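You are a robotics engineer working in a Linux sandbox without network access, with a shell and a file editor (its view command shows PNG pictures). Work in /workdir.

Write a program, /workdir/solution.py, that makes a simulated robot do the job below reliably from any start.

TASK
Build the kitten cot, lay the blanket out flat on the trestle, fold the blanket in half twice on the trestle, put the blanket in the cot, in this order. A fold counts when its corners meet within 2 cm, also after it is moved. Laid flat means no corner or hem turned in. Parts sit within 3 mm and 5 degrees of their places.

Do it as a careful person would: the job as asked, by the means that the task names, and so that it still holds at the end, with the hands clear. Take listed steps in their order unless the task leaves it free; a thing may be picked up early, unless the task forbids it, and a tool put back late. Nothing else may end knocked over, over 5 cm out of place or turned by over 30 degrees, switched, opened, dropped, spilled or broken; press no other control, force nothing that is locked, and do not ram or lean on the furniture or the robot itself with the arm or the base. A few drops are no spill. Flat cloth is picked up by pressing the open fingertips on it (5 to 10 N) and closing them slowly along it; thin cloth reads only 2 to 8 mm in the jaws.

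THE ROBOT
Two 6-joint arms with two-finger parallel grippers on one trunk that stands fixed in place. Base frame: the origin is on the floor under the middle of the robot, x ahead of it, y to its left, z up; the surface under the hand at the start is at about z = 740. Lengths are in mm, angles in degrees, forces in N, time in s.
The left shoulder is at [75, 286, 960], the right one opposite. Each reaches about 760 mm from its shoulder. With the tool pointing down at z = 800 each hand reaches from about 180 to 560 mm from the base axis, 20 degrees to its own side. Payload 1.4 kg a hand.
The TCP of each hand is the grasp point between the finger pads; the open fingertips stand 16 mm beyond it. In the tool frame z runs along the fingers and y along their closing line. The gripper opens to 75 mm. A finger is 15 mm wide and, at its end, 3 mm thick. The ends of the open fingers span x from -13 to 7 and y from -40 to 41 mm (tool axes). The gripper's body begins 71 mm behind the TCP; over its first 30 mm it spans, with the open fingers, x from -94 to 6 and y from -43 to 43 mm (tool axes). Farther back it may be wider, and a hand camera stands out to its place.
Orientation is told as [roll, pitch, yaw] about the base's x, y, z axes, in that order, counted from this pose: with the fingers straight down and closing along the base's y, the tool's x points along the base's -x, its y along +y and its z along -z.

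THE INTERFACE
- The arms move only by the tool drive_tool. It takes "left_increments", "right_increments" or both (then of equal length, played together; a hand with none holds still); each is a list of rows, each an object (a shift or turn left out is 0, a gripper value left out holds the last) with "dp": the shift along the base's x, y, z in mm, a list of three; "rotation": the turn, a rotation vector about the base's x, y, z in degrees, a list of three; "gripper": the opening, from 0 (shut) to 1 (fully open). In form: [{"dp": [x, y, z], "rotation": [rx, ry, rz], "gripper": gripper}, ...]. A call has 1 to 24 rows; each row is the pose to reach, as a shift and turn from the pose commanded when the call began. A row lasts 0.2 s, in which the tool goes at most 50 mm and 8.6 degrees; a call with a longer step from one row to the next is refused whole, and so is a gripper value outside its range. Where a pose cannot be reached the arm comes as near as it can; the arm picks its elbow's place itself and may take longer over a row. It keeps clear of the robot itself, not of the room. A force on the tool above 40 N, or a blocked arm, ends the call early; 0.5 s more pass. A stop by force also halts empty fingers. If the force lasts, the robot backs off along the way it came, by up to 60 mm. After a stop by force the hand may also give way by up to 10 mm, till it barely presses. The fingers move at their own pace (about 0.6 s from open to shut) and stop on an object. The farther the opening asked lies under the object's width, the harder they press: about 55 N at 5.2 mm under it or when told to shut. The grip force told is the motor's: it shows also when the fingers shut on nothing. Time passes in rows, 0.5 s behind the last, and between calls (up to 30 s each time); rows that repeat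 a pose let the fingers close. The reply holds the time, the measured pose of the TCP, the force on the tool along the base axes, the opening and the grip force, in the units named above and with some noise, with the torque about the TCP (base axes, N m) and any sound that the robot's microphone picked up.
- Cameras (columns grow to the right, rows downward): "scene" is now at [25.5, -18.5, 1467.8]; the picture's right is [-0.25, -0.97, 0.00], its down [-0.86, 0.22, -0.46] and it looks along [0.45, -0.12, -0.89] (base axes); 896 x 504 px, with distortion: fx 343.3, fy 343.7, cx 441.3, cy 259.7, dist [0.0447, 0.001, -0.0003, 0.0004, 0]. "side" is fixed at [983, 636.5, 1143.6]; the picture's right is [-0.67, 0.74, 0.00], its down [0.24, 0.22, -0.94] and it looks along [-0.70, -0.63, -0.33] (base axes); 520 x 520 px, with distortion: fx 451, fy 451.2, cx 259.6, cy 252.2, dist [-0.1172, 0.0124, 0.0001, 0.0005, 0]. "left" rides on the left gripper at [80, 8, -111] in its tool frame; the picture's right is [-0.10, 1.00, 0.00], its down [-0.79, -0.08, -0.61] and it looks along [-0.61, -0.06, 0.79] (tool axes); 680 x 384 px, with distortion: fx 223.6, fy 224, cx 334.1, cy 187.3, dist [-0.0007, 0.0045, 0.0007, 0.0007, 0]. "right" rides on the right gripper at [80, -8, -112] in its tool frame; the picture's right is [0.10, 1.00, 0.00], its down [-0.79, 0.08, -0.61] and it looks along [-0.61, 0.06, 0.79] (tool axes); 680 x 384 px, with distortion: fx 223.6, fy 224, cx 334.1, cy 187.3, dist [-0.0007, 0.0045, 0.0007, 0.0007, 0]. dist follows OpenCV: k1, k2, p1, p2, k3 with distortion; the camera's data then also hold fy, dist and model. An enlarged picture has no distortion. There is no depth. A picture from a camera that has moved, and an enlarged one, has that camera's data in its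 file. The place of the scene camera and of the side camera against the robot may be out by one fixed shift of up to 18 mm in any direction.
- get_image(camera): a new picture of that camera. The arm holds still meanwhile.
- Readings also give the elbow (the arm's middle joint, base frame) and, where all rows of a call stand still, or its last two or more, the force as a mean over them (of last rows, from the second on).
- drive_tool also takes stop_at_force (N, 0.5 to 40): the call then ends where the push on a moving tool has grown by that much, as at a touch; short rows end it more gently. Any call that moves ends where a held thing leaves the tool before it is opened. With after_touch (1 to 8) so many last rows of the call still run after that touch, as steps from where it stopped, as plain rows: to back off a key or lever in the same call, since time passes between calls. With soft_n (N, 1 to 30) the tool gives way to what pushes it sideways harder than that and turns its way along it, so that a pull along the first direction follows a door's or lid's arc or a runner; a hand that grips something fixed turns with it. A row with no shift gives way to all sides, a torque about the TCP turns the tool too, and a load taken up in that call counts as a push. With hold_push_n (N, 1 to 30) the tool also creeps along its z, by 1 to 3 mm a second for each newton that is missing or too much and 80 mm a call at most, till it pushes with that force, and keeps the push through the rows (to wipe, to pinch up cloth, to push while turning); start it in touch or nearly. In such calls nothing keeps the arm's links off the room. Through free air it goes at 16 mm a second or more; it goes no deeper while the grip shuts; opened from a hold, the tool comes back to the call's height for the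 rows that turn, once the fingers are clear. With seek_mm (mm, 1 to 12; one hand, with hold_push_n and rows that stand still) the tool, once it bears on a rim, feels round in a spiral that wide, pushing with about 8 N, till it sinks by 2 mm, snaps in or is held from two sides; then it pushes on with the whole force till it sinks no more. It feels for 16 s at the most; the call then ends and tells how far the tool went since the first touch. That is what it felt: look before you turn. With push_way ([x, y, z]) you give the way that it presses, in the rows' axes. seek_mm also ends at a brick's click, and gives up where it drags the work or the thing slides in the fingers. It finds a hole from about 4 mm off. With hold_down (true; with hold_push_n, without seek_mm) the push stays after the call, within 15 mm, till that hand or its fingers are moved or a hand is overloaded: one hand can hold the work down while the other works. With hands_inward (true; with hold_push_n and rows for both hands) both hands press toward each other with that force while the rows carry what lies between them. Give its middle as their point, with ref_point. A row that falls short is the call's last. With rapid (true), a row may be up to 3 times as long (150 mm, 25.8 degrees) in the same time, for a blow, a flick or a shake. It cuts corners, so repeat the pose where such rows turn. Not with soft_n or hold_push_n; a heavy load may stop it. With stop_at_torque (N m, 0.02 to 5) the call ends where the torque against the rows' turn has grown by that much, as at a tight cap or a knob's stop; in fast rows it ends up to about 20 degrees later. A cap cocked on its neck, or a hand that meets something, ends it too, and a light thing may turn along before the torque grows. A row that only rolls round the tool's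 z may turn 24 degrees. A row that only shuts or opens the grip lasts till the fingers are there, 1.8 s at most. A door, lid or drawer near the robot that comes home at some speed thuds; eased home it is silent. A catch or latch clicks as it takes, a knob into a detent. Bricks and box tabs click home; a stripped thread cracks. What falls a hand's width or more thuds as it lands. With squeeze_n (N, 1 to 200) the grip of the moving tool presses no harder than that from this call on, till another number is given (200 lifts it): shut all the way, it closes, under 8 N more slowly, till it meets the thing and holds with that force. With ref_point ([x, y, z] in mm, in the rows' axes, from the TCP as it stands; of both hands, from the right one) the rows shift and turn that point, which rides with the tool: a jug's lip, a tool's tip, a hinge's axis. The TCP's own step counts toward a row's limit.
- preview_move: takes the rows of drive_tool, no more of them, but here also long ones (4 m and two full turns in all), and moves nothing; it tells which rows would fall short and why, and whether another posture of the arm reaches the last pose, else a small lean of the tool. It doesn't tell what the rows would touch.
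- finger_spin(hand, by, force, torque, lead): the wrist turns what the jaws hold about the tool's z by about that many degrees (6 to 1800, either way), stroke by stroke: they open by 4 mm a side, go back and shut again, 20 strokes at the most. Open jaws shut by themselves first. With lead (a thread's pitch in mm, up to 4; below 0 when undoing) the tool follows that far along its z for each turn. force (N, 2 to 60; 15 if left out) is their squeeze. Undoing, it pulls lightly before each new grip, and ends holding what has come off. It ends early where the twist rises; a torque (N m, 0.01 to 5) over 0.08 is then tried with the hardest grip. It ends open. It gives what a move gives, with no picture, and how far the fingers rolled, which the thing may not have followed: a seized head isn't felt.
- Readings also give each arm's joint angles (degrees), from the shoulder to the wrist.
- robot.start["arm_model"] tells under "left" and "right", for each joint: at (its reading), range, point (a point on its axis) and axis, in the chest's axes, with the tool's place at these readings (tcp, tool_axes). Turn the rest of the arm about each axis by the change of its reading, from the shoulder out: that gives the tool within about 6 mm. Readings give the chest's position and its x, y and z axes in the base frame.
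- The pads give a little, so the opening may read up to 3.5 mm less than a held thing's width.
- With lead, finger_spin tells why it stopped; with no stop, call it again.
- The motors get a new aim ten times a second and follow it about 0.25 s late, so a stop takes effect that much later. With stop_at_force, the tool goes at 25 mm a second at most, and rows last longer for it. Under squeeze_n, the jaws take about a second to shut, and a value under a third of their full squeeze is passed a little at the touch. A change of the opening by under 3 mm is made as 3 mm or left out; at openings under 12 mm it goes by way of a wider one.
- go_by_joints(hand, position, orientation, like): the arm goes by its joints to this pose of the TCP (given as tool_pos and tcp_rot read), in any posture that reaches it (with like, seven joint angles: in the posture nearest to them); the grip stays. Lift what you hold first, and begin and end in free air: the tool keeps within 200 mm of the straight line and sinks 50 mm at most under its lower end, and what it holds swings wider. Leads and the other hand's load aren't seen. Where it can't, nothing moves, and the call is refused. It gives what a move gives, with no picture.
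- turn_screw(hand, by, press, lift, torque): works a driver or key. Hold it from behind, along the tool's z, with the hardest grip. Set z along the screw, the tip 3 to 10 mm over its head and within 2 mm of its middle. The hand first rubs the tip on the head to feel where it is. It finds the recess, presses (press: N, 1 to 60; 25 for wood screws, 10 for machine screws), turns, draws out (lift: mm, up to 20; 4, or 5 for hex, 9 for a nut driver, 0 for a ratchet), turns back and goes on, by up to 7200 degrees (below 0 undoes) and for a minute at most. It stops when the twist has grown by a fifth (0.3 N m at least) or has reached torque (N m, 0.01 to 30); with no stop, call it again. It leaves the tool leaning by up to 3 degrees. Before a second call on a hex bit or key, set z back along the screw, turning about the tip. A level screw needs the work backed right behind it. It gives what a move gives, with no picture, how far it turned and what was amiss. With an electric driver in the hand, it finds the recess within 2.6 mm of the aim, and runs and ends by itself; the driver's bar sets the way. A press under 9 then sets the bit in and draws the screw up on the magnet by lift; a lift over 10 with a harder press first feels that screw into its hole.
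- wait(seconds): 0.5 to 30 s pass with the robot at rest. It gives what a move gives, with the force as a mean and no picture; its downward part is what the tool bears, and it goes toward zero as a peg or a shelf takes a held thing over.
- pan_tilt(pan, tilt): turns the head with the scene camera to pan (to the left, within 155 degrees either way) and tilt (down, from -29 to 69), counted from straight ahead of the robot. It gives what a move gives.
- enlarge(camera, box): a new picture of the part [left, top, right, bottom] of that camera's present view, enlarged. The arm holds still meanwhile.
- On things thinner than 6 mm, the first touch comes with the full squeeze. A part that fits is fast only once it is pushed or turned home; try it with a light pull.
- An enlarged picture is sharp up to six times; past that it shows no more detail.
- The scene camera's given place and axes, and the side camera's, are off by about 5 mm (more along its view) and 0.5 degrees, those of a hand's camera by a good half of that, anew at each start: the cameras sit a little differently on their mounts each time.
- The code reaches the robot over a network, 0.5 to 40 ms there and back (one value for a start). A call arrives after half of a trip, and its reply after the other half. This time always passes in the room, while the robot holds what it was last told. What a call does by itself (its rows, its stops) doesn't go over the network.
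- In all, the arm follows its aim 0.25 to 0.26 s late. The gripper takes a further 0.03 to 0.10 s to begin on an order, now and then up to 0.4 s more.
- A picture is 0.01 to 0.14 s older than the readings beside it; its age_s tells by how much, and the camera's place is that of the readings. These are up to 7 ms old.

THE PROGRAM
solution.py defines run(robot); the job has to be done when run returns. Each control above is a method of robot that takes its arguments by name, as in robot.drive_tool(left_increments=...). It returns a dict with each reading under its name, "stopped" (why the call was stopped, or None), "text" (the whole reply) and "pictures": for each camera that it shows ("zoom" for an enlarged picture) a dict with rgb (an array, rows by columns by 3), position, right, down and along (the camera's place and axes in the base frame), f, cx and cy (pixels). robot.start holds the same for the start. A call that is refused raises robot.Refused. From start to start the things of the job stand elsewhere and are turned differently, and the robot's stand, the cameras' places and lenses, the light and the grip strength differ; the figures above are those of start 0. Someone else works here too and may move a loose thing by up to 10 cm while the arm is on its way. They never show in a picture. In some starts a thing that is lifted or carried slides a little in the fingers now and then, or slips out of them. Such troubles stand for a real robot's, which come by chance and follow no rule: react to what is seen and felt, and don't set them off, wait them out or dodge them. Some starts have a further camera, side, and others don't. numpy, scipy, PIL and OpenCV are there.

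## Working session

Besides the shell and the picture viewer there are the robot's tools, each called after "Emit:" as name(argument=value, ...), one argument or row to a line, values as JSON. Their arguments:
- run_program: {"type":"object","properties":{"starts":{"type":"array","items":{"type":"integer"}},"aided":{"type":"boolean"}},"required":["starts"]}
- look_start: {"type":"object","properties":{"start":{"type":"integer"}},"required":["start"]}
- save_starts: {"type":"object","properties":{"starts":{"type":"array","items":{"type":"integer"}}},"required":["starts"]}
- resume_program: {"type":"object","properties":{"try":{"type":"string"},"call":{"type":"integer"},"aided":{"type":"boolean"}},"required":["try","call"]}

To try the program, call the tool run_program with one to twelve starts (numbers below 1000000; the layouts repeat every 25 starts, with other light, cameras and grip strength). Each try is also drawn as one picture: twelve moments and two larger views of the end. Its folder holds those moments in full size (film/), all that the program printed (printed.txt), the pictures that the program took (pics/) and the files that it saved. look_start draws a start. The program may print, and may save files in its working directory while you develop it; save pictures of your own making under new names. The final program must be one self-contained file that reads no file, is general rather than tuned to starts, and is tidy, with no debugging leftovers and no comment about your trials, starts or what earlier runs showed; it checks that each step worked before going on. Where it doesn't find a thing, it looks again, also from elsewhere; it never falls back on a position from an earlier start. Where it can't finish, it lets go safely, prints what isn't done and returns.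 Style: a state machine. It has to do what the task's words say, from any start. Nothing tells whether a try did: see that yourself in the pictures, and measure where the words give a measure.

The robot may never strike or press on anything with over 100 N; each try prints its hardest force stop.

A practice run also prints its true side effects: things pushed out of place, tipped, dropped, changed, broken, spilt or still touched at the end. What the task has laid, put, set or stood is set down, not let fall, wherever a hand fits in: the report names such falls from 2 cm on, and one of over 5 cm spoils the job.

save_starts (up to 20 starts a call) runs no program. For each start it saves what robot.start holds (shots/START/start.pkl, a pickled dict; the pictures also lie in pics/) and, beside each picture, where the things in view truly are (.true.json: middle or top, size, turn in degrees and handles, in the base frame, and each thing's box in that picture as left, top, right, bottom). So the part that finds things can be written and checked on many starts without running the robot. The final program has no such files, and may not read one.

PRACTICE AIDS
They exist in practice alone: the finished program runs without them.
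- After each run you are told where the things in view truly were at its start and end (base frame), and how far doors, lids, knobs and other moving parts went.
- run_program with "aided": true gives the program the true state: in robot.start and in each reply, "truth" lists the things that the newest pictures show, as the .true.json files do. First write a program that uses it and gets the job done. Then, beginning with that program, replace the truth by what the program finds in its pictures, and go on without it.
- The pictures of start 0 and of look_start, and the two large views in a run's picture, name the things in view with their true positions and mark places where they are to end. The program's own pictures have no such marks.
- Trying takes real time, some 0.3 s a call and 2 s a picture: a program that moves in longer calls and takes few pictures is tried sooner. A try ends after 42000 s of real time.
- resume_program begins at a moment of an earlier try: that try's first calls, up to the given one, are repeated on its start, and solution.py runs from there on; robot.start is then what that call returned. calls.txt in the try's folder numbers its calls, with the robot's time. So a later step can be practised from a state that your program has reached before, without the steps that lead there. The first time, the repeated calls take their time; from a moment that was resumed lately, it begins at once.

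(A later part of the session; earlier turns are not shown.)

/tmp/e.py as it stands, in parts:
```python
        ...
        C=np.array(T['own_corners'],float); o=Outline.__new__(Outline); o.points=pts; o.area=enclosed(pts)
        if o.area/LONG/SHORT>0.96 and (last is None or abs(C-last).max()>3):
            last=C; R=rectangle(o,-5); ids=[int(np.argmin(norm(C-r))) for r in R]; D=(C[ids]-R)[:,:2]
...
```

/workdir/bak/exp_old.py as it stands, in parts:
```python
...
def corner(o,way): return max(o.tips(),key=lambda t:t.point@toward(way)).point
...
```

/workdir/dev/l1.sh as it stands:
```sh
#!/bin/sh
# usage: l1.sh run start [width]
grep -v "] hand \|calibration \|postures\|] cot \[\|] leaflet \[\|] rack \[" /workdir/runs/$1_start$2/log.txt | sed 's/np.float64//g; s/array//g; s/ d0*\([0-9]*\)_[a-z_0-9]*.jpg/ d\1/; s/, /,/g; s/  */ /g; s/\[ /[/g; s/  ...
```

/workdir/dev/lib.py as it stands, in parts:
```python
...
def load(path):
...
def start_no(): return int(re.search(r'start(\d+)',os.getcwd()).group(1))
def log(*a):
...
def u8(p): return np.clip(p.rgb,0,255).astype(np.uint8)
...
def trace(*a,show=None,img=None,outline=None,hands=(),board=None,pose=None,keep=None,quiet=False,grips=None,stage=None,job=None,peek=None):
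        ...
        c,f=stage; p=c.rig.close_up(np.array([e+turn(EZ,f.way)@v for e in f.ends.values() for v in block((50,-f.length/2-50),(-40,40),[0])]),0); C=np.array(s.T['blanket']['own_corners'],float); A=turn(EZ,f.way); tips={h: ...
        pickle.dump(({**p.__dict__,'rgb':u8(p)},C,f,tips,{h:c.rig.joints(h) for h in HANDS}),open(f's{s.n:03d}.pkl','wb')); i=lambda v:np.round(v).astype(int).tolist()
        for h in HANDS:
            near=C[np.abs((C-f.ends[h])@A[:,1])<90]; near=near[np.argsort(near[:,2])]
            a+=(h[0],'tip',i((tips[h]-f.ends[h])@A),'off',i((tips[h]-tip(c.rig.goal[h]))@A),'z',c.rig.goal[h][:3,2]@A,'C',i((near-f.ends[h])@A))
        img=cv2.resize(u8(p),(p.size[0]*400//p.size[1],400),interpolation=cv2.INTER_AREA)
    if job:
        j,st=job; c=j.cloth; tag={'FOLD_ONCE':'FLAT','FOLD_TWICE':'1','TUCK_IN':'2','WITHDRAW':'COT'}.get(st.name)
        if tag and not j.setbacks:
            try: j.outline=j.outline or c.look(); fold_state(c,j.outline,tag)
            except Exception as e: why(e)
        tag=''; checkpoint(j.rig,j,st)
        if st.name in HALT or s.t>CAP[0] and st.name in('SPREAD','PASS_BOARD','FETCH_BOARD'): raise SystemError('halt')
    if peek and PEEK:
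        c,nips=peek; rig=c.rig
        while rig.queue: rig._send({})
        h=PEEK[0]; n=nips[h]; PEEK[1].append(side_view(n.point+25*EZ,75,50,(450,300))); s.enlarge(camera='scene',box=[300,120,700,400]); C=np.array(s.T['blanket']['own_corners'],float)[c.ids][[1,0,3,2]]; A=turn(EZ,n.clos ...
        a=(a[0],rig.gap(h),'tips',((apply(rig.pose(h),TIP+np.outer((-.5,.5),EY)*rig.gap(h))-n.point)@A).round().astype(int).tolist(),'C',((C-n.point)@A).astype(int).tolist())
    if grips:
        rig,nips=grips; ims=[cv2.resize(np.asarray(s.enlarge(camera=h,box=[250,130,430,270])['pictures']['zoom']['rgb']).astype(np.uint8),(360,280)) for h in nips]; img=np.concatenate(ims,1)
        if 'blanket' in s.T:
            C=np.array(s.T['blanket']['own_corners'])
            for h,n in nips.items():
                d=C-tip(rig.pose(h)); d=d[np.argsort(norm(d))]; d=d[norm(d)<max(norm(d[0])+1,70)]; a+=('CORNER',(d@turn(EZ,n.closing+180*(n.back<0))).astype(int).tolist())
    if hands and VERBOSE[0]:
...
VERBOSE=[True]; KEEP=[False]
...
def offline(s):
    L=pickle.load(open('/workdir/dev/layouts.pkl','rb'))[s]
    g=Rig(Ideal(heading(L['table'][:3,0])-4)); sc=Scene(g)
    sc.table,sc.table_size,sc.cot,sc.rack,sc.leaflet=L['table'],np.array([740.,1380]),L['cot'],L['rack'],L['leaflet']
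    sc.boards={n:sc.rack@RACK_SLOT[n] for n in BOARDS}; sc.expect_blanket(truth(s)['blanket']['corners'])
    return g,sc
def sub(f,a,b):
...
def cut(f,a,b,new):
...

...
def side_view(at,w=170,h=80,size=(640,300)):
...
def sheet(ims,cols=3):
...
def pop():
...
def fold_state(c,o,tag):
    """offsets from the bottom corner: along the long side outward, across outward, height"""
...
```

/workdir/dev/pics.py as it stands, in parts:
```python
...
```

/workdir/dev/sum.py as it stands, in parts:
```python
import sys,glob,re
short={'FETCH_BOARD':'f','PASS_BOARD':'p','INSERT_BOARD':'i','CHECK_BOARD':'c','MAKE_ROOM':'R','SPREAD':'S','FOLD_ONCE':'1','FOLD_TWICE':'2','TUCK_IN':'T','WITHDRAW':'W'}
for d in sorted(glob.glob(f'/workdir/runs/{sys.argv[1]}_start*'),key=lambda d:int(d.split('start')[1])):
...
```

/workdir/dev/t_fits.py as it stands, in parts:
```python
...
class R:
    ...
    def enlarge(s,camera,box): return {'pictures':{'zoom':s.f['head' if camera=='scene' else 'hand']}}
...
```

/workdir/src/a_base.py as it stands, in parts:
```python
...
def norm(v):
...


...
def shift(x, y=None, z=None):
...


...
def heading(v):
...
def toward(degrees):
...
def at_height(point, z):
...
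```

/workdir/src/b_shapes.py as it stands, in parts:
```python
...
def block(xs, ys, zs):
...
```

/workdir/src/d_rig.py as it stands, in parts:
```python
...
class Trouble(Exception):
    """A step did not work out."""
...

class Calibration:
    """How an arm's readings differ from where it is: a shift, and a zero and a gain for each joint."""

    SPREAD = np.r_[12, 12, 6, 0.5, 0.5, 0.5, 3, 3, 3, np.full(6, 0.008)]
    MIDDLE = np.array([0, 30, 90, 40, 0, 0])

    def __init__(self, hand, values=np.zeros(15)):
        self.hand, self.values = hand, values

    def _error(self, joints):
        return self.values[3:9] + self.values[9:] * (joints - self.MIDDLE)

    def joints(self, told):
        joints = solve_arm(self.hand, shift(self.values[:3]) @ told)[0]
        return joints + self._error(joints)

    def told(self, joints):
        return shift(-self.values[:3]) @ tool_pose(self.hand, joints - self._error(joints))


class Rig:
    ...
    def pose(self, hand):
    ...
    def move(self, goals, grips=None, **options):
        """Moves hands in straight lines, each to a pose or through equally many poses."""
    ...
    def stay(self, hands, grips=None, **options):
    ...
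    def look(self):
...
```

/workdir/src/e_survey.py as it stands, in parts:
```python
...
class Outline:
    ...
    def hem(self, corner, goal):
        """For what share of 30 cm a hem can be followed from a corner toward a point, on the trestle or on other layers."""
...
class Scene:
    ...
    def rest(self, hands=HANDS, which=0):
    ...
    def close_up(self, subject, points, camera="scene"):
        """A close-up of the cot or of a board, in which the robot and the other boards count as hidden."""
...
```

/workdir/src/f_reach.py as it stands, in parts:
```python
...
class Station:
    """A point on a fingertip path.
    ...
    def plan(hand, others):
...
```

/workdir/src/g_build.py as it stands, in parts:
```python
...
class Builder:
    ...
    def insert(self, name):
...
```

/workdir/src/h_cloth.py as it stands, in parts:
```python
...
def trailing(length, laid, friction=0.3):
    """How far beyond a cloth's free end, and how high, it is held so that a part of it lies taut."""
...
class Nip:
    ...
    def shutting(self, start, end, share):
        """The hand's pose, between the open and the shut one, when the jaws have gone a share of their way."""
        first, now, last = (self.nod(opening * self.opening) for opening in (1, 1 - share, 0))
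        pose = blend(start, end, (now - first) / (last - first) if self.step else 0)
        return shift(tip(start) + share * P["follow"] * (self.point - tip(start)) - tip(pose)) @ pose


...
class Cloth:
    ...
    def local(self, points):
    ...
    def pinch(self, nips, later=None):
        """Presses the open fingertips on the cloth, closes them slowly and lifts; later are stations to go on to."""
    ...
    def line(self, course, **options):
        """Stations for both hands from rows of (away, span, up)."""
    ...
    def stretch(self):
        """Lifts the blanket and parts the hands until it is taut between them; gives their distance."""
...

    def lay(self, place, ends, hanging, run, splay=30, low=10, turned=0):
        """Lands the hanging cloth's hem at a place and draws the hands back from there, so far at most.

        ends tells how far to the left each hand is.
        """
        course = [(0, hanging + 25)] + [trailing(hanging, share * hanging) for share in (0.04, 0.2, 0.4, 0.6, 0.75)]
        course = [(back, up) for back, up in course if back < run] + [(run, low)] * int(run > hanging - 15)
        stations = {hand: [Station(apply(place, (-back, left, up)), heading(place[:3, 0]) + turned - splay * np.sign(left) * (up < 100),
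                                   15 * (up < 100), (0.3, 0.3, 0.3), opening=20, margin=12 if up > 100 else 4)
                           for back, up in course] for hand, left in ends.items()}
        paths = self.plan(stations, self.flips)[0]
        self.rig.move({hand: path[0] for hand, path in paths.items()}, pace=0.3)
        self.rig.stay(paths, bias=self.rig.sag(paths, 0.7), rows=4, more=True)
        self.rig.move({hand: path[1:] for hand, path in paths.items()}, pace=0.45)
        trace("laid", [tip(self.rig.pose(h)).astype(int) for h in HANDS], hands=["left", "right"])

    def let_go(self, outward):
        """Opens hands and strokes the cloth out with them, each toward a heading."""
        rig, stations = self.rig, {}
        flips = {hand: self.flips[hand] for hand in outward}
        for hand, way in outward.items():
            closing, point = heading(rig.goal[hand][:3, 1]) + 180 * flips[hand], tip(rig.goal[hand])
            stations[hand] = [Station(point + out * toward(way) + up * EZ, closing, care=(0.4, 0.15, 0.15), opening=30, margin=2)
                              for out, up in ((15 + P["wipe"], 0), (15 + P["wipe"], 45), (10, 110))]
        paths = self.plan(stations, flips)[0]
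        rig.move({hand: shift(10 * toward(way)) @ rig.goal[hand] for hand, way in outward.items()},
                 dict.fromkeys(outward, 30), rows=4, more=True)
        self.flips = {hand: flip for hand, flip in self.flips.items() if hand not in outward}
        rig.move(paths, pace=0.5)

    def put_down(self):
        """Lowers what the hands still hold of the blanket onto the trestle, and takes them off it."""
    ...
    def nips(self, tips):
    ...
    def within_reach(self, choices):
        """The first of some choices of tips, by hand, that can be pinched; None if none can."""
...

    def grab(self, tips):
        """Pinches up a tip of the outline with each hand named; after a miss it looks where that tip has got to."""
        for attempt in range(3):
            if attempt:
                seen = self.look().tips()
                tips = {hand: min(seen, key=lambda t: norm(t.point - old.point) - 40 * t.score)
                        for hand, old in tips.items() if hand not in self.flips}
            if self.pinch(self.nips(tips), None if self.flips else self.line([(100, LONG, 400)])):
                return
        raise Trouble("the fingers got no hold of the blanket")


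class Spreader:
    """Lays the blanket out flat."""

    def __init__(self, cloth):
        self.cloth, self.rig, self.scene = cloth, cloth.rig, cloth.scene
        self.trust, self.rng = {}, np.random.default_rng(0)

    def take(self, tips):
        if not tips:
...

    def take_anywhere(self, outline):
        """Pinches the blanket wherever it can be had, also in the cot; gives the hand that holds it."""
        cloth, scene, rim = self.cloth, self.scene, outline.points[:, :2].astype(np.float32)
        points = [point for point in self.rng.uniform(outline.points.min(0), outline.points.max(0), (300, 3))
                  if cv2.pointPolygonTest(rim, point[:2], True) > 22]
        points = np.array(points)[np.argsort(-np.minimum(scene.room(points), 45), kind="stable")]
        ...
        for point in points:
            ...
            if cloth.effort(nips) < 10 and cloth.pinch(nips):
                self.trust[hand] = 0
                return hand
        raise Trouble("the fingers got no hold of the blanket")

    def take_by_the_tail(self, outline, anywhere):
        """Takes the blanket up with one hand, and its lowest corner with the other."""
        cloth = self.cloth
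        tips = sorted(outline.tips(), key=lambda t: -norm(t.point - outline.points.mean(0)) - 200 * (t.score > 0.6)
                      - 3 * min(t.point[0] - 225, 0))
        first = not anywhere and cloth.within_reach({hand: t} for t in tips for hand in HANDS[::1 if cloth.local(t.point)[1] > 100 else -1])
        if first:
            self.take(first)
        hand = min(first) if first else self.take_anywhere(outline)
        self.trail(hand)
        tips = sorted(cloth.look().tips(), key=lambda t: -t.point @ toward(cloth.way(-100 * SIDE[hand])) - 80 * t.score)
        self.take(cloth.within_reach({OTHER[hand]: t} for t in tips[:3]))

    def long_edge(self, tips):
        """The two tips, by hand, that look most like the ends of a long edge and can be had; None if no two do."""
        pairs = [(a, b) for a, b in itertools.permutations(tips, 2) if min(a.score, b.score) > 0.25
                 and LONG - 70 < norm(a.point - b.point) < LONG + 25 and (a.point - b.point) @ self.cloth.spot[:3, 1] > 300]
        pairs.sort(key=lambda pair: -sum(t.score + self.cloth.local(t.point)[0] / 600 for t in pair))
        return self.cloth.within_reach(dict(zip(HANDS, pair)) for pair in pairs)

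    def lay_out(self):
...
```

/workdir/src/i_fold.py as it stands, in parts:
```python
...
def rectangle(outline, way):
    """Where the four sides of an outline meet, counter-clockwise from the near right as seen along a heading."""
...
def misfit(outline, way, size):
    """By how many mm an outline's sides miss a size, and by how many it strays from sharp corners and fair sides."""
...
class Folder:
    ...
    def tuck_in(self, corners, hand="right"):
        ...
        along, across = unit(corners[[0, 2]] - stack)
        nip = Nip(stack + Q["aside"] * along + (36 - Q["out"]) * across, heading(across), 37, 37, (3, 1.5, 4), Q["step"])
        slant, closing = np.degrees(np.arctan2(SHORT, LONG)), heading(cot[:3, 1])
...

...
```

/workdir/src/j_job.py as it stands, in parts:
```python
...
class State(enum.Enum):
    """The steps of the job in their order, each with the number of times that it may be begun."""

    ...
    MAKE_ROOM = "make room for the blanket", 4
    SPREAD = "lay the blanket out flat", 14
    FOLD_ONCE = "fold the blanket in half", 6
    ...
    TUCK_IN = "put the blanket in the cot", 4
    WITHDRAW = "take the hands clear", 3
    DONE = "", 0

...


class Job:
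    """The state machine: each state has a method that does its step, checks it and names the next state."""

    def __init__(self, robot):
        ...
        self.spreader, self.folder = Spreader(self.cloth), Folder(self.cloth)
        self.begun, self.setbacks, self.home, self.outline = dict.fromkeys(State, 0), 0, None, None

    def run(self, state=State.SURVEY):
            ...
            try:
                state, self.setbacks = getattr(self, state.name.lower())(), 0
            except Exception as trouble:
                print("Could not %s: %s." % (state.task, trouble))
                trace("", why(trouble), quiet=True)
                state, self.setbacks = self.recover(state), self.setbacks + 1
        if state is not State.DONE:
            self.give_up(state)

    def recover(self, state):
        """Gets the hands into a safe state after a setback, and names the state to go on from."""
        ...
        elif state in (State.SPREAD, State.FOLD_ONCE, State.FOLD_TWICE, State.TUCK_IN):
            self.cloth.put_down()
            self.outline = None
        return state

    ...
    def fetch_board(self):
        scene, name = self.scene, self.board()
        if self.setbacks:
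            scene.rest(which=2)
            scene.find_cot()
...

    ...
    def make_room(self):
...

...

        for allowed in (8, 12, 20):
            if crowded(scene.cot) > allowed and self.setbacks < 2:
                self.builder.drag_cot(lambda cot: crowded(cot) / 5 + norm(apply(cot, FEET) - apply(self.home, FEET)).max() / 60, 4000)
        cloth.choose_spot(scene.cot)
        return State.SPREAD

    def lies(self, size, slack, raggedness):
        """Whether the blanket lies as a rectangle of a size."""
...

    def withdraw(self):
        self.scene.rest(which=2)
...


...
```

```bash
cd /workdir; sed -i 's/if o.area\/LONG\/SHORT>0.96 and/if T["lies_open"]>0.8 and o.area\/LONG\/SHORT>0.96 and/' /tmp/e.py; python3 /tmp/e.py | tail -n +12; grep -h "] spot" runs/055_start*/log.txt | cut -c1-100
```

```text
13 314 0.97 [9 2 1 5] [8 3 3 3] 204 misfit [392.9 515.3 386.9 509.5] 10.28 [6.1 4.  2.7 5.1]
13 330 0.98 [14  4  3  3] [22  3  9  3] 203 misfit [391.2 516.9 394.6 512. ] 9.70 [9.8 3.6 1.6 6.1]
19 321 1.0 [2 1 5 9] [ 5  3  3 11] 190 misfit [392.4 516.2 395.7 519.4] 6.89 [1.4 3.3 5.5 8.3]
2 289 1.0 [ 9  2  5 10] [20  3  3 19] 279 misfit [394.9 517.  394.7 518. ] 8.22 [ 8.7  2.3  2.7 11.9]
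4 290 0.99 [11  0  1  2] [16  5  3  4] 204 misfit [394.7 513.9 394.5 508.7] 8.47 [7.3 0.8 2.9 3.4]
5 541 1.0 [6 2 6 7] [11  3  3 10] 205 misfit [391.6 520.8 399.1 519.4] 8.08 [7.3 4.1 4.8 5.3]
7 299 0.97 [9 2 3 8] [10  7  7  3] 228 misfit [392.1 519.5 396.2 508.1] 14.99 [8.6 1.6 4.9 8.5]
7 314 0.98 [3 2 3 6] [4 3 6 3] 252 misfit [390.3 514.5 391.4 507.8] 11.48 [1.7 4.4 3.3 6.2]
7 344 0.99 [8 2 1 8] [11  3  3 19] 237 misfit [390.8 514.1 391.6 513.8] 6.43 [8.  4.  2.  9.1]
7 354 0.97 [ 8  4 44  4] [11  3 25 16] 243 misfit [392.9 505.5 399.7 514. ] 22.66 [ 6.6  4.9 25.3  6.6]
7 368 0.99 [6 3 3 8] [ 7  3  3 11] 208 misfit [397.7 522.1 398.4 515.1] 14.03 [8.4 7.7 4.6 7.9]
9 385 0.99 [6 0 0 5] [ 0  5  7 -3] 177 misfit [388.8 514.3 392.6 512.2] 10.40 [8.8 1.8 0.7 4.3]
[133 t=192.1 r=297] spot [409.8 -77.5 740. ] -0.00 15.16 20 
[144 t=206.6 r=318] spot [409.8 -77.5 740. ] -0.00 15.16 20 
[149 t=224.4 r=346] spot [433.7 -48.3 740. ] -0.61 31.84 35 
[160 t=239.0 r=366] spot [433.7 -48.3 740. ] -0.61 31.84 35 
[168 t=253.5 r=397] spot [406.5 -78.4 740. ] -0.21 12.24 10 
[178 t=267.2 r=415] spot [406.5 -78.4 740. ] -0.21 12.24 10 
[258 t=329.0 r=511] spot [ 471.9 -126.2  740. ] 0.60 42.88 45 
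[271 t=346.2 r=538] spot [ 471.9 -126.2  740. ] 0.60 42.88 45 
[199 t=223.2 r=388] spot [420.9  -0.4 740. ] 0.48 19.86 15 
[211 t=238.1 r=413] spot [420.9  -0.4 740. ] 0.48 19.86 15 
[140 t=192.8 r=297] spot [ 410.8 -179.   740. ] -0.16 15.08 15 
[140 t=192.8 r=298] spot [ 410.8 -179.   740. ] -0.16 15.08 15 
[120 t=162.6 r=264] spot [ 487.3 -133.5  740. ] -0.33 58.92 50 
[131 t=180.2 r=288] spot [ 475.4 -125.4  740. ] -0.33 49.06 50 
[142 t=216.3 r=337] spot [ 423.4 -124.8  740. ] 0.04 23.59 40 
[154 t=231.1 r=361] spot [ 417.4 -124.8  740. ] 0.04 20.66 45 
[118 t=174.4 r=266] spot [411.3 -45.1 740. ] -0.44 15.27 50 
[131 t=190.9 r=292] spot [411.3 -45.1 740. ] -0.44 15.27 50 
[147 t=207.4 r=325] spot [ 452.  -167.8  740. ] -0.02 47.31 50 
[156 t=220.8 r=343] spot [ 440.  -159.8  740. ] -0.02 37.37 50 
[131 t=191.3 r=297] spot [ 404.6 -107.1  740. ] -0.33 9.38 5 
[142 t=206.4 r=320] spot [ 404.6 -107.1  740. ] -0.33 9.38 5 
```

```bash
cd /workdir; python3 - <<'E'
import sys; sys.path.insert(0,'/workdir/dev')
from lib import *
cut('h','    def lay(self','    def let_go','''    def lay(self, hem, span, hanging):
        """Lands the hanging cloth's end so far away, and draws the hands back and down to the near side of its place."""
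        near = 14 - SHORT / 2
        course = [(0, hanging + 15)] + [trailing(hanging, share * hanging, 0.12) for share in (0.05, 0.2, 0.4, 0.6, 0.75)]
        course = [(hem - back, up) for back, up in course if hem - back > near]
        course += [(max(hem - hanging - 60, near), 10)] * int(hem - near > hanging - 30)
        paths = self.plan({hand: [Station(self.at(away, side * span / 2, up), self.way(-30 * side * (up < 100)), 15 * (up < 100),
                                          (0.3, 0.3, 0.3), opening=20, margin=12 if up > 100 else 4)
                                  for away, up in course] for hand, side in SIDE.items()}, self.flips)[0]
        self.rig.move({hand: path[0] for hand, path in paths.items()}, pace=0.3)
        self.rig.stay(paths, bias=self.rig.sag(paths, 0.7), rows=4, more=True)
        self.rig.move({hand: path[1:] for hand, path in paths.items()}, pace=0.45)
        trace("laid", [tip(self.rig.pose(h)).astype(int) for h in HANDS], hem, [self.local(tip(p[0])).astype(int) for p in paths.values()])

''')
cut('h','    def grab(self','class Spreader','''    def grab(self, tips, stirred=False):
        """Pinches up a tip of the outline with each hand named; where the cloth was stirred it looks for that tip anew."""
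        for attempt in range(3):
            if attempt or stirred:
                seen = self.look().tips()
                tips = {hand: min(seen, key=lambda t: norm(t.point - old.point) - 40 * t.score)
                        for hand, old in tips.items() if hand not in self.flips}
            if self.pinch(self.nips(tips), None if self.flips else self.line([(100, LONG, 400)])):
                return
        raise Trouble("the fingers got no hold of the blanket")


''')
cut('h','        self.trust, self.rng =','    def take_anywhere','''        self.rng, self.shortfall = np.random.default_rng(0), 15.0

    def trail(self, hand, length):
        """Hangs the blanket from one hand and draws it aside, so that a corner that hangs so low lies in the open."""
        cloth, side = self.cloth, SIDE[hand]
        points = [at_height((tip(self.rig.goal[hand]) + cloth.at(-50, -150 * side)) / 2, TABLE_Z + 300)]
        points += [cloth.at(away, side * (aside * length - 145), up * length) for away, aside, up in
                   ((-80, 0, 0.83), (-80, 0, 1.06), (-70, 0.01, 1), (0, 0.41, 0.6), (30, 0.69, 0.59))]
        path = cloth.plan({hand: [Station(point, cloth.way(), care=(0.1, 0.15, 0.15)) for point in points]}, cloth.flips)[0][hand]
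        self.rig.move({hand: path[:3]}, pace=0.6)
        self.rig.move({hand: path[3:]}, pace=0.4)

''')
sub('h','''                self.trust[hand] = 0
''','')
cut('h','    def take_by_the_tail','    def long_edge','''    def take_by_the_tail(self, outline, anywhere):
        """Takes the blanket up with one hand, and its lowest corner with the other, which it names."""
        cloth = self.cloth
        tips = sorted(outline.tips(), key=lambda t: -norm(t.point - outline.points.mean(0)) - 200 * (t.score > 0.6)
                      - 3 * min(t.point[0] - 225, 0))
        first = not anywhere and cloth.within_reach({hand: t} for t in tips for hand in HANDS[::1 if cloth.local(t.point)[1] > 100 else -1])
        if first:
            cloth.grab(first)
        hand = min(first) if first else self.take_anywhere(outline)
        for length in (630, 420)[::1 if first else -1]:
            self.trail(hand, length)
            with contextlib.suppress(Unseen):
                tips = sorted(cloth.look().tips(), key=lambda t: -t.point @ toward(cloth.way(-100 * SIDE[hand])) - 80 * t.score)
                tail = cloth.within_reach({OTHER[hand]: t} for t in tips[:3])
                if tail:
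                    cloth.grab(tail)
                    return OTHER[hand]
        raise Trouble("no corner of the blanket is within reach")

''')
cut('h','    def long_edge',None,'''    def long_edges(self, tips):
        """The pairs of tips, by hand, that look like the ends of a long edge, the best first."""
        pairs = [(a, b) for a, b in itertools.permutations(tips, 2) if min(a.score, b.score) > 0.15
                 and LONG - 70 < norm(a.point - b.point) < LONG + 25 and (a.point - b.point) @ self.cloth.spot[:3, 1] > 300]
        pairs.sort(key=lambda pair: -sum(t.score + self.cloth.local(t.point)[0] / 400 for t in pair))
        return [dict(zip(HANDS, pair)) for pair in pairs]

    def trade(self, outline, tips, surer, doubt):
        """Gives up a hold for the free corner from which a long hem runs to the other hand; names the surer hand.

        doubt tells how much it counts against a trade that it gives up the hold that is more surely on a corner.
        """
        cloth, holds = self.cloth, {hand: tip(self.rig.pose(hand)) for hand in HANDS}
        high = holds[surer][2] > TABLE_Z + 60

        def merit(hand, corner):
            hold = holds[OTHER[hand]]
            return (4 * max(outline.hem(corner.point, hold), high) + 1.5 * min(corner.score / 0.4, 1)
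                    - min(abs(norm(corner.point - hold) + 45 - LONG) / 100, 1.2) - doubt * (hand == surer))

        choices = sorted(itertools.product(HANDS, tips), key=lambda choice: -merit(*choice))
        choice = cloth.within_reach({hand: corner} for hand, corner in choices[:4])
        if not choice:
            raise Trouble("no corner of the blanket is within reach")
        (hand, corner), = choice.items()
        trace("trade", hand, corner.point, corner.score, merit(hand, corner))
        cloth.let_go({hand: cloth.way(135 * SIDE[hand])})
        cloth.grab(choice, high)
        return hand if corner.score > 0.25 else OTHER[hand]

    def lay_out(self, surer):
        """Lays the blanket down from both hands until they hold a long edge and it lies taut before them."""
        cloth, misses = self.cloth, 0
        for _ in range(7):
            span = cloth.stretch()
            hanging = np.interp(span, (400, 440, 520, 620), (500, 352, 391, 320))
            beyond = cloth.run_up + self.shortfall if 440 < span < 520 else min(450 - cloth.spot[0, 3], cloth.run_up)
            cloth.lay(SHORT / 2 + beyond, min(span + P["tension"], LONG + 20), hanging)
            outline, near = cloth.look(), cloth.local(tip(self.rig.goal["left"]))[0]
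            tips = [t for t in outline.tips() if cloth.local(t.point)[0] > near + 150]
            if span < 440 or outline.area < 0.6 * LONG * SHORT or misses > 1 and not self.long_edges(tips):
                surer, misses = self.trade(outline, tips, surer, 0.1 if span > 590 else 1.5), 0
                continue
            away, left, _ = cloth.local(outline.points).T
            slack = near + hanging - away[np.abs(left) < 40].max()
            trace("slack", slack, self.shortfall, len(self.long_edges(tips)))
            if self.long_edges(tips):
                if slack < 12 or misses > 1:
                    return cloth.let_go({hand: cloth.way(135 * SIDE[hand]) for hand in HANDS})
                self.shortfall = min(self.shortfall + slack, 55)
            misses += 1
        raise Trouble("no long edge of the blanket was found")

    def spread(self, outline, afresh):
        """One round of laying the blanket out; afresh, it makes no use of how the blanket lies."""
        edge = not afresh and self.cloth.within_reach(self.long_edges(outline.tips()))
        if edge:
            self.cloth.grab(edge)
        self.lay_out("left" if edge else self.take_by_the_tail(outline, afresh))
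''')
sub('d','''class Calibration:''','''class Unseen(Trouble):
    """A thing was not found in the pictures."""


class Calibration:''')
s=open('src/e_survey.py').read(); s=re.sub(r'raise Trouble\(("the [^"]*not in sight")',r'raise Unseen(\1',s); open('src/e_survey.py','w').write(s)
cut('j','    SPREAD = "lay','    WITHDRAW =','''    SPREAD = "lay the blanket out flat", 12
    FOLD_ONCE = "fold the blanket in half", 8
    FOLD_TWICE = "fold the blanket in half again", 8
    TUCK_IN = "put the blanket in the cot", 6
    INSPECT = "check how the blanket lies", 40
''')
sub('j','''            self.cloth.put_down()
            self.outline = None
''','''            self.cloth.put_down()
            return State.INSPECT
''')
sub('j','''                state, self.setbacks = getattr(self, state.name.lower())(), 0
''','''                following = getattr(self, state.name.lower())()
                self.setbacks[state], state = 0, following
''')
sub('j','''                state, self.setbacks = self.recover(state), self.setbacks + 1
''','''                self.setbacks[state] += 1
                state = self.recover(state)
''')
sub('j','''        self.begun, self.setbacks, self.home, self.outline = dict.fromkeys(State, 0), 0, None, None
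''','''        self.begun, self.setbacks = dict.fromkeys(State, 0), dict.fromkeys(State, 0)
        self.home = self.outline = self.due = None
''')
sub('j','        if self.setbacks:\n','        if self.setbacks[State.FETCH_BOARD]:\n')
sub('j','self.setbacks < 2','self.setbacks[State.MAKE_ROOM] < 2')
cut('j','        return State.SPREAD\n\n    def lies','    def withdraw','''        return State.INSPECT

    def inspect(self):
        """Goes on to the step that is due if the blanket lies as that step needs it, or else lays it out anew."""
        self.outline, state = self.cloth.look(), self.due
        if state in NEEDS and self.setbacks[state] < 2:
            size, *allowed = NEEDS[state]
            if np.less(misfit(self.outline, self.cloth.way(), size), allowed).all():
                return state
        self.setbacks.update(dict.fromkeys(NEEDS, 0))
        return State.SPREAD

    def corners(self):
        return rectangle(self.outline, self.cloth.way())

    def spread(self):
        self.due = State.FOLD_ONCE
        self.spreader.spread(self.outline, self.setbacks[State.SPREAD] % 3 == 2)
        return State.INSPECT

    def fold_once(self):
        self.folder.fold_once(self.corners())
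        self.due = State.FOLD_TWICE
        return State.INSPECT

    def fold_twice(self):
        self.folder.fold_twice(self.corners())
        self.due = State.TUCK_IN
        return State.INSPECT

    def tuck_in(self):
        self.folder.tuck_in(self.corners())
        return State.WITHDRAW

''')
sub('j','''class Job:''','''# How a step needs the blanket to lie: its size, and how far the sides and the corners may be from that.
NEEDS = {State.FOLD_ONCE: ((392, 515), 14, 13), State.FOLD_TWICE: ((200, 525), 30, 30), State.TUCK_IN: ((205, 265), 40, 35)}


class Job:''')
s=open('dev/lib.py').read()
s=s.replace("if tag and not j.setbacks:","if tag and not j.setbacks[st]:").replace("try: j.outline=j.outline or c.look(); fold_state(c,j.outline,tag)","try: fold_state(c,c.look() if tag=='COT' else j.outline,tag)")
s=s.replace("PEEK[1].append(side_view(n.point+25*EZ,75,50,(450,300))); s.enlarge(camera='scene',box=[300,120,700,400]);","PEEK[1].append(np.concatenate([cv2.resize(u8(rig.close_up(n.point+block((-45,55),(-65,65),[15]),0)),(360,280),interpolation=cv2.INTER_AREA),cv2.resize(np.asarray(s.enlarge(camera=h,box=[250,130,430,270])['pictures']['zoom']['rgb']).astype(np.uint8),(360,280))]));")
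open('dev/lib.py','w').write(s)
s=open('dev/sum.py').read().replace("'WITHDRAW':'W'","'WITHDRAW':'W','INSPECT':''"); open('dev/sum.py','w').write(s)
E
cat >> dev/lib.py <<'E'
class _Old(pickle.Unpickler):
    def find_class(s,m,n): return (lambda v:next(x for x in State if x.task==v[0])) if n=='State' else super().find_class(m,n)
def again(robot,run,call):
    d=f'/workdir/runs/{run}_start{start_no()}'; g,j,st=_Old(open(f'{d}/cp{call}.pkl','rb')).load(); g.robot=robot; robot.t=g.reading['t']
    robot.start['pictures']={'scene':0,'left':0,'right':0,**pickle.load(open(d+'/start.pkl','rb'))['pictures']}
    j.begun={**dict.fromkeys(State,0),**j.begun}; j.begun[st]-=1
    if not isinstance(j.setbacks,dict): j.setbacks=dict.fromkeys(State,0); j.due=st; j.spreader.shortfall=15.
    return j,st
def try_tuck(robot,run,call,see=True,whole=False,**k):
    j,st=again(robot,run,call); [(Q if a in Q and not a.startswith('P') else P).update({a.lstrip('P'):b}) for a,b in k.items()]; c=j.cloth
    if see: PEEK[:]=['right',[]]
    if not whole:
        def stop(*a,**k): raise SystemError('halt')
        c.carry=stop
    try: j.tuck_in(); j.scene.rest(which=2); fold_state(c,c.look(),'COT')
    finally:
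        if see: sheet(PEEK[1],5)
E
cat > solution.py <<'E'
import sys; sys.path.insert(0,'/workdir/dev')
from lib import *
@guard
def run(robot):
    VERBOSE[0]=False; exec(pop()); log('END')
E
echo "try_tuck(robot,'055',260)" > dev/queue.txt; ls runs/055_start1/cp2*; sed -n '258,262p' runs/055_start1/calls.txt | cut -c1-100
```

```text
runs/055_start1/cp202.pkl
runs/055_start1/cp217.pkl
runs/055_start1/cp219.pkl
runs/055_start1/cp239.pkl
runs/055_start1/cp260.pkl
runs/055_start1/cp279.pkl
258 464.7 s drive_tool
259 464.7 s enlarge
260 464.8 s enlarge
261 469.4 s drive_tool
262 470.7 s drive_tool
```

Emit:
resume_program(
  try="055_start1",
  call=260,
  aided=true,
)

```text
start 1: the program ran to its end; ended at 478 s after 18 calls; force stops 1, the hardest at 40 N; side effects: kb blanket is still touched; picture: runs/056_start1/film.png
truly, at the start (base frame, mm): headboard middle [470.0, 336.0, 820.0], turned 25.0 degrees; footboard middle [492.0, 290.0, 781.0], turned 25.0 degrees; blanket middle [458.0, -65.0, 763.0], its own corners [[430.0, 16.0, 743.0], [577.0, 16.0, 752.0], [407.0, -172.0, 749.0], [282.0, -104.0, 743.0]], 25% lying open; trestle top [580.0, -50.0, 740.0], turned -90.0 degrees; cot top [435.0, -470.0, 768.0], turned -90.0 degrees; board rack middle [481.0, 313.0, 753.0], turned 25.0 degrees; kitten cot middle [435.0, -470.0, 782.0], turned -90.0 degrees
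truly, at the end (base frame, mm): headboard middle [626.0, -512.0, 843.0], turned -92.0 degrees; footboard middle [282.0, -504.0, 803.0], turned -92.0 degrees; blanket middle [384.0, -30.0, 754.0], its own corners [[471.0, -136.0, 785.0], [453.0, -147.0, 802.0], [478.0, -140.0, 743.0], [479.0, -146.0, 749.0]], 26% lying open; trestle top [580.0, -50.0, 740.0], turned -90.0 degrees; cot top [454.0, -508.0, 768.0], turned -92.0 degrees; board rack middle [480.0, 314.0, 753.0], turned 25.0 degrees; cot leaflet middle [759.0, -4.0, 873.0], turned -89.0 degrees; kitten cot middle [454.0, -508.0, 782.0], turned -92.0 degrees
```

```bash
cd /workdir; sh dev/l1.sh 056 1 | grep -v "stops so far"; cp runs/056_start1/d*scoop.jpg /tmp/m.jpg
```

```text
BEGIN Sun Jan 3 23:43:16 2027 try_tuck(robot,'055',260)
4 471s pressed 73.60 tips [[-37,1,-3],[34,1,16]] C [[-3,-21,3],[-10,-24,9],[-39,-16,5],[-22,3,19]] 
7 472s closing 55.40 tips [[-31,2,-3],[21,1,16]] C [[-10,-20,3],[-16,-22,9],[-35,-15,6],[-27,5,26]] 
10 473s closing 35.50 tips [[-24,1,-3],[7,1,16]] C [[-10,-20,3],[-17,-22,9],[-31,-15,4],[-29,6,26]] 
13 474s closing 17.00 tips [[-16,2,-3],[-3,1,8]] C [[-12,-19,3],[-18,-21,8],[-21,-13,2],[-30,4,21]] 
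16 476s closing 7.00 tips [[-10,1,0],[-5,1,5]] C [[-10,-19,2],[-14,-21,9],[-16,-13,5],[-26,4,23]] 
18 477s pinched [('r',5.1,([-1,-1,44]))] CORNER [[-7,-13,0],[-18,4,17],[-17,-21,-35],[-11,-20,-41]] d1
18 477s scoop d2
EXC SystemError('halt') [('run',5),('<module>',1),('try_tuck',245),('tuck_in',155),('tuck_in',137),('stop',243)]
```

View /tmp/m.jpg

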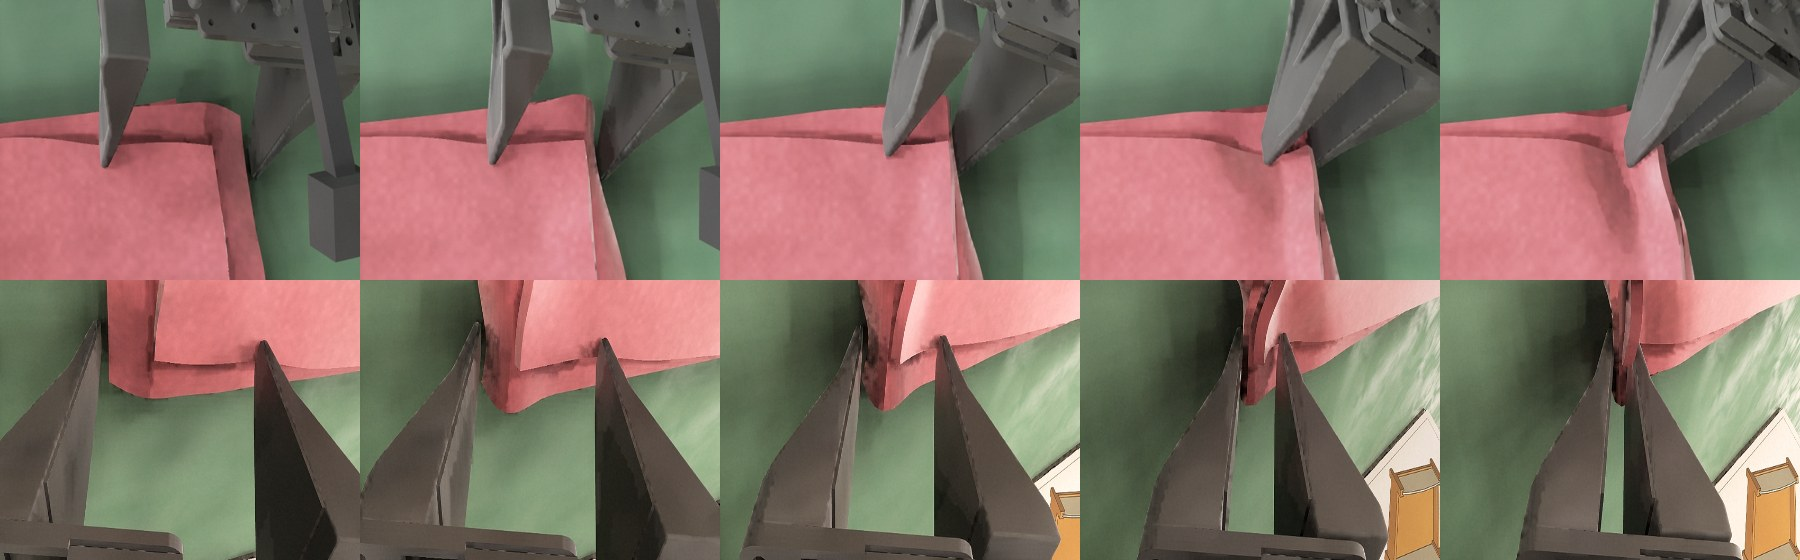

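```bash
cd /workdir; python3 - <<'E'
import sys; sys.path.insert(0,'/workdir/dev')
from lib import *
sub('i','(36 - Q["out"]) * across, heading(across), 37, 37,','(72 - Q["out"]) * across, heading(across), 74, 0,')
sub('h','''        return shift(tip(start) + share * P["follow"] * (self.point - tip(start)) - tip(pose)) @ pose''','''        return shift(tip(start) + share * np.array([P["follow"], P["follow"], 0.5]) * (self.point - tip(start)) - tip(pose)) @ pose''')
E
echo "try_tuck(robot,'055',260,follow=1.0,aside=34)" > dev/queue.txt
```

```text
(no output)
```

Emit:
resume_program(
  try="055_start1",
  call=260,
  aided=true,
)

```text
start 1: the program ran to its end; ended at 482 s after 19 calls; force stops 0; side effects: kb blanket is still touched; picture: runs/057_start1/film.png
truly, at the start (base frame, mm): headboard middle [470.0, 336.0, 820.0], turned 25.0 degrees; footboard middle [492.0, 290.0, 781.0], turned 25.0 degrees; blanket middle [458.0, -65.0, 763.0], its own corners [[430.0, 16.0, 743.0], [577.0, 16.0, 752.0], [407.0, -172.0, 749.0], [282.0, -104.0, 743.0]], 25% lying open; trestle top [580.0, -50.0, 740.0], turned -90.0 degrees; cot top [435.0, -470.0, 768.0], turned -90.0 degrees; board rack middle [481.0, 313.0, 753.0], turned 25.0 degrees; kitten cot middle [435.0, -470.0, 782.0], turned -90.0 degrees
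truly, at the end (base frame, mm): headboard middle [626.0, -512.0, 843.0], turned -92.0 degrees; footboard middle [282.0, -504.0, 803.0], turned -92.0 degrees; blanket middle [384.0, -21.0, 756.0], its own corners [[473.0, -105.0, 783.0], [458.0, -125.0, 808.0], [476.0, -106.0, 777.0], [476.0, -110.0, 793.0]], 24% lying open; trestle top [580.0, -50.0, 740.0], turned -90.0 degrees; cot top [454.0, -508.0, 768.0], turned -92.0 degrees; cot leaflet middle [759.0, -4.0, 873.0], turned -89.0 degrees; kitten cot middle [454.0, -508.0, 782.0], turned -92.0 degrees; board rack middle [480.0, 314.0, 753.0], turned 25.0 degrees
```

```bash
cd /workdir; sh dev/l1.sh 057 1 | grep -v "stops so far"; grep -o " r=[0-9]*" runs/057_start1/log.txt | tr -d '\n'; cp runs/057_start1/d*scoop.jpg /tmp/m.jpg
```

```text
BEGIN Sun Jan 3 23:47:03 2027 try_tuck(robot,'055',260,follow=1.0,aside=34)
5 475s pressed 73.60 tips [[-71,1,-2],[0,1,17]] C [[-38,-27,3],[-45,-30,9],[-75,-21,3],[-57,-2,17]] 
8 476s closing 53.40 tips [[-61,2,-2],[-11,1,15]] C [[-41,-27,3],[-47,-30,9],[-70,-21,2],[-60,-2,24]] 
11 477s closing 35.20 tips [[-42,1,-2],[-12,0,16]] C [[-36,-27,3],[-40,-30,14],[-51,-21,2],[-49,-4,39]] 
14 479s closing 17.00 tips [[-28,2,-3],[-15,1,8]] C [[-33,-26,2],[-41,-24,13],[-36,-21,4],[-52,-5,30]] 
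17 480s closing 9.00 tips [[-15,0,1],[-8,0,7]] C [[-25,-26,2],[-27,-26,18],[-23,-23,8],[-42,-8,33]] 
19 481s pinched [('r',8.3,([-1,-4,42]))] CORNER [[-10,-21,0],[-11,-24,-5],[-15,-24,10],[-30,-6,25]] d1
19 481s scoop d2
EXC SystemError('halt') [('run',5),('<module>',1),('try_tuck',245),('tuck_in',155),('tuck_in',137),('stop',243)]
 r=12 r=17 r=24 r=32 r=42 r=53 r=53
```

View /tmp/m.jpg

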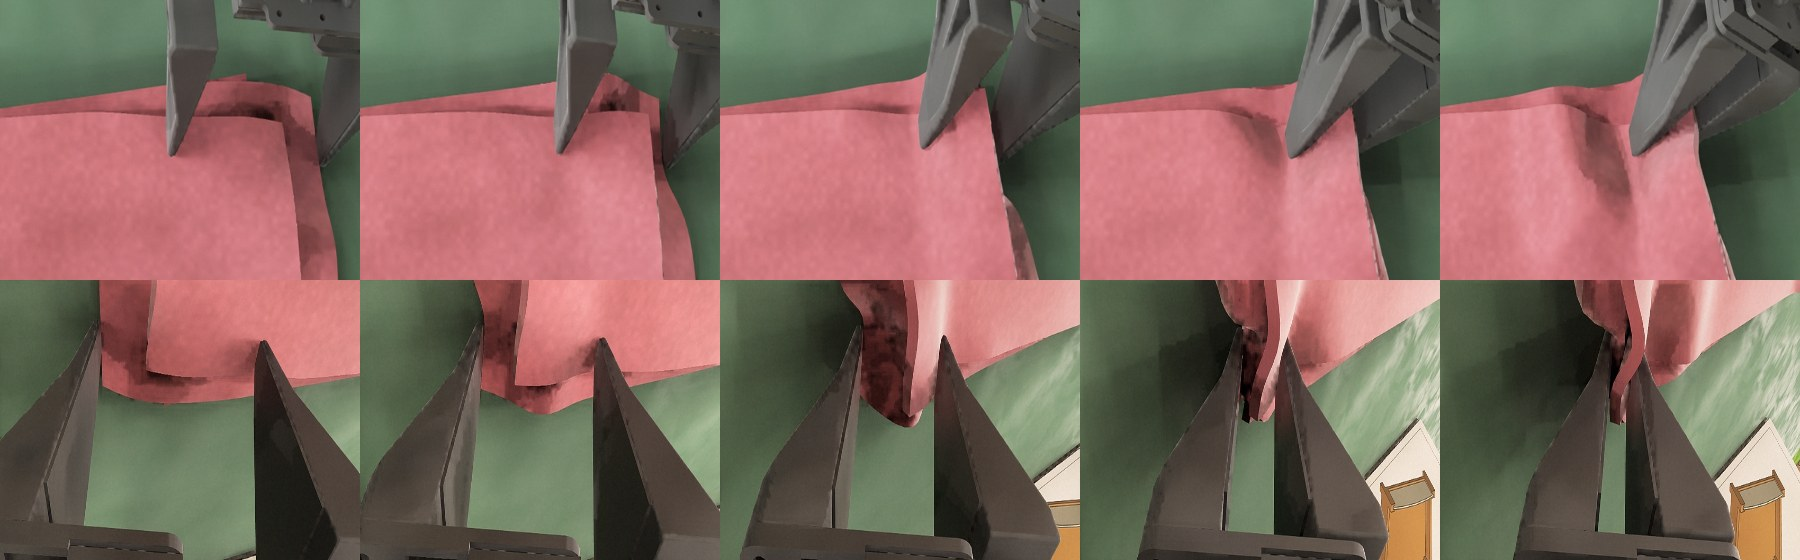

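```bash
cd /workdir; echo "VERBOSE[0]=True; try_tuck(robot,'055',260,False,True,follow=1.1,aside=34)" > dev/queue.txt
```

```text
(no output)
```

Emit:
resume_program(
  try="055_start1",
  call=260,
  aided=true,
)

```text
start 1: the program ran to its end; ended at 510 s after 23 calls; force stops 0; side effects: none; picture: runs/058_start1/film.png
truly, at the start (base frame, mm): headboard middle [470.0, 336.0, 820.0], turned 25.0 degrees; footboard middle [492.0, 290.0, 781.0], turned 25.0 degrees; blanket middle [458.0, -65.0, 763.0], its own corners [[430.0, 16.0, 743.0], [577.0, 16.0, 752.0], [407.0, -172.0, 749.0], [282.0, -104.0, 743.0]], 25% lying open; trestle top [580.0, -50.0, 740.0], turned -90.0 degrees; cot top [435.0, -470.0, 768.0], turned -90.0 degrees; board rack middle [481.0, 313.0, 753.0], turned 25.0 degrees; kitten cot middle [435.0, -470.0, 782.0], turned -90.0 degrees
truly, at the end (base frame, mm): headboard middle [626.0, -512.0, 843.0], turned -92.0 degrees; footboard middle [282.0, -504.0, 803.0], turned -92.0 degrees; blanket middle [468.0, -474.0, 791.0], its own corners [[341.0, -591.0, 771.0], [333.0, -576.0, 792.0], [429.0, -448.0, 770.0], [352.0, -593.0, 771.0]], 22% lying open; trestle top [580.0, -50.0, 740.0], turned -90.0 degrees; cot top [454.0, -508.0, 768.0], turned -92.0 degrees
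```

```bash
cd /workdir; sh dev/l1.sh 058 1 | grep -v "stops so far"; python3 dev/pics.py 058 1 pinched,lift,laid,blanket,zoom 3 500
```

```text
BEGIN Sun Jan 3 23:48:40 2027 VERBOSE[0]=True; try_tuck(robot,'055',260,False,True,follow=1.1,aside=34)
3 475s pressed [(([0. , 1.3,-0.4]),([0.1, 0.3,-1.]))] 
6 480s pinched [('r',8.0,([-2, 0,39]))] CORNER [[-9,-20,0],[-16,-22,-11],[-14,-27,10],[-30,-3,27]] d1
11 494s lift d2
15 502s laid [359.8 -562.2 775.9] [359. -560.6 775.1] TRUE [[361,-587,777],[356,-574,809],[429,-448,770],[365,-596,781]] 0.21 d3
17 505s laid [332.6 -560.9 782.2] [329.6 -560.1 782.7] TRUE [[349,-591,771],[344,-578,791],[429,-448,770],[357,-595,771]] 0.22 d4
22 510s blanket 0.25 TRUE [[341,-591,771],[333,-576,792],[429,-448,770],[352,-593,771]] 0.22 d5
FOLDCOT [126 321 163 271] [122,110,31] [131,105,31] [134,88,52] max 167
23 510s zoom d6
END
```

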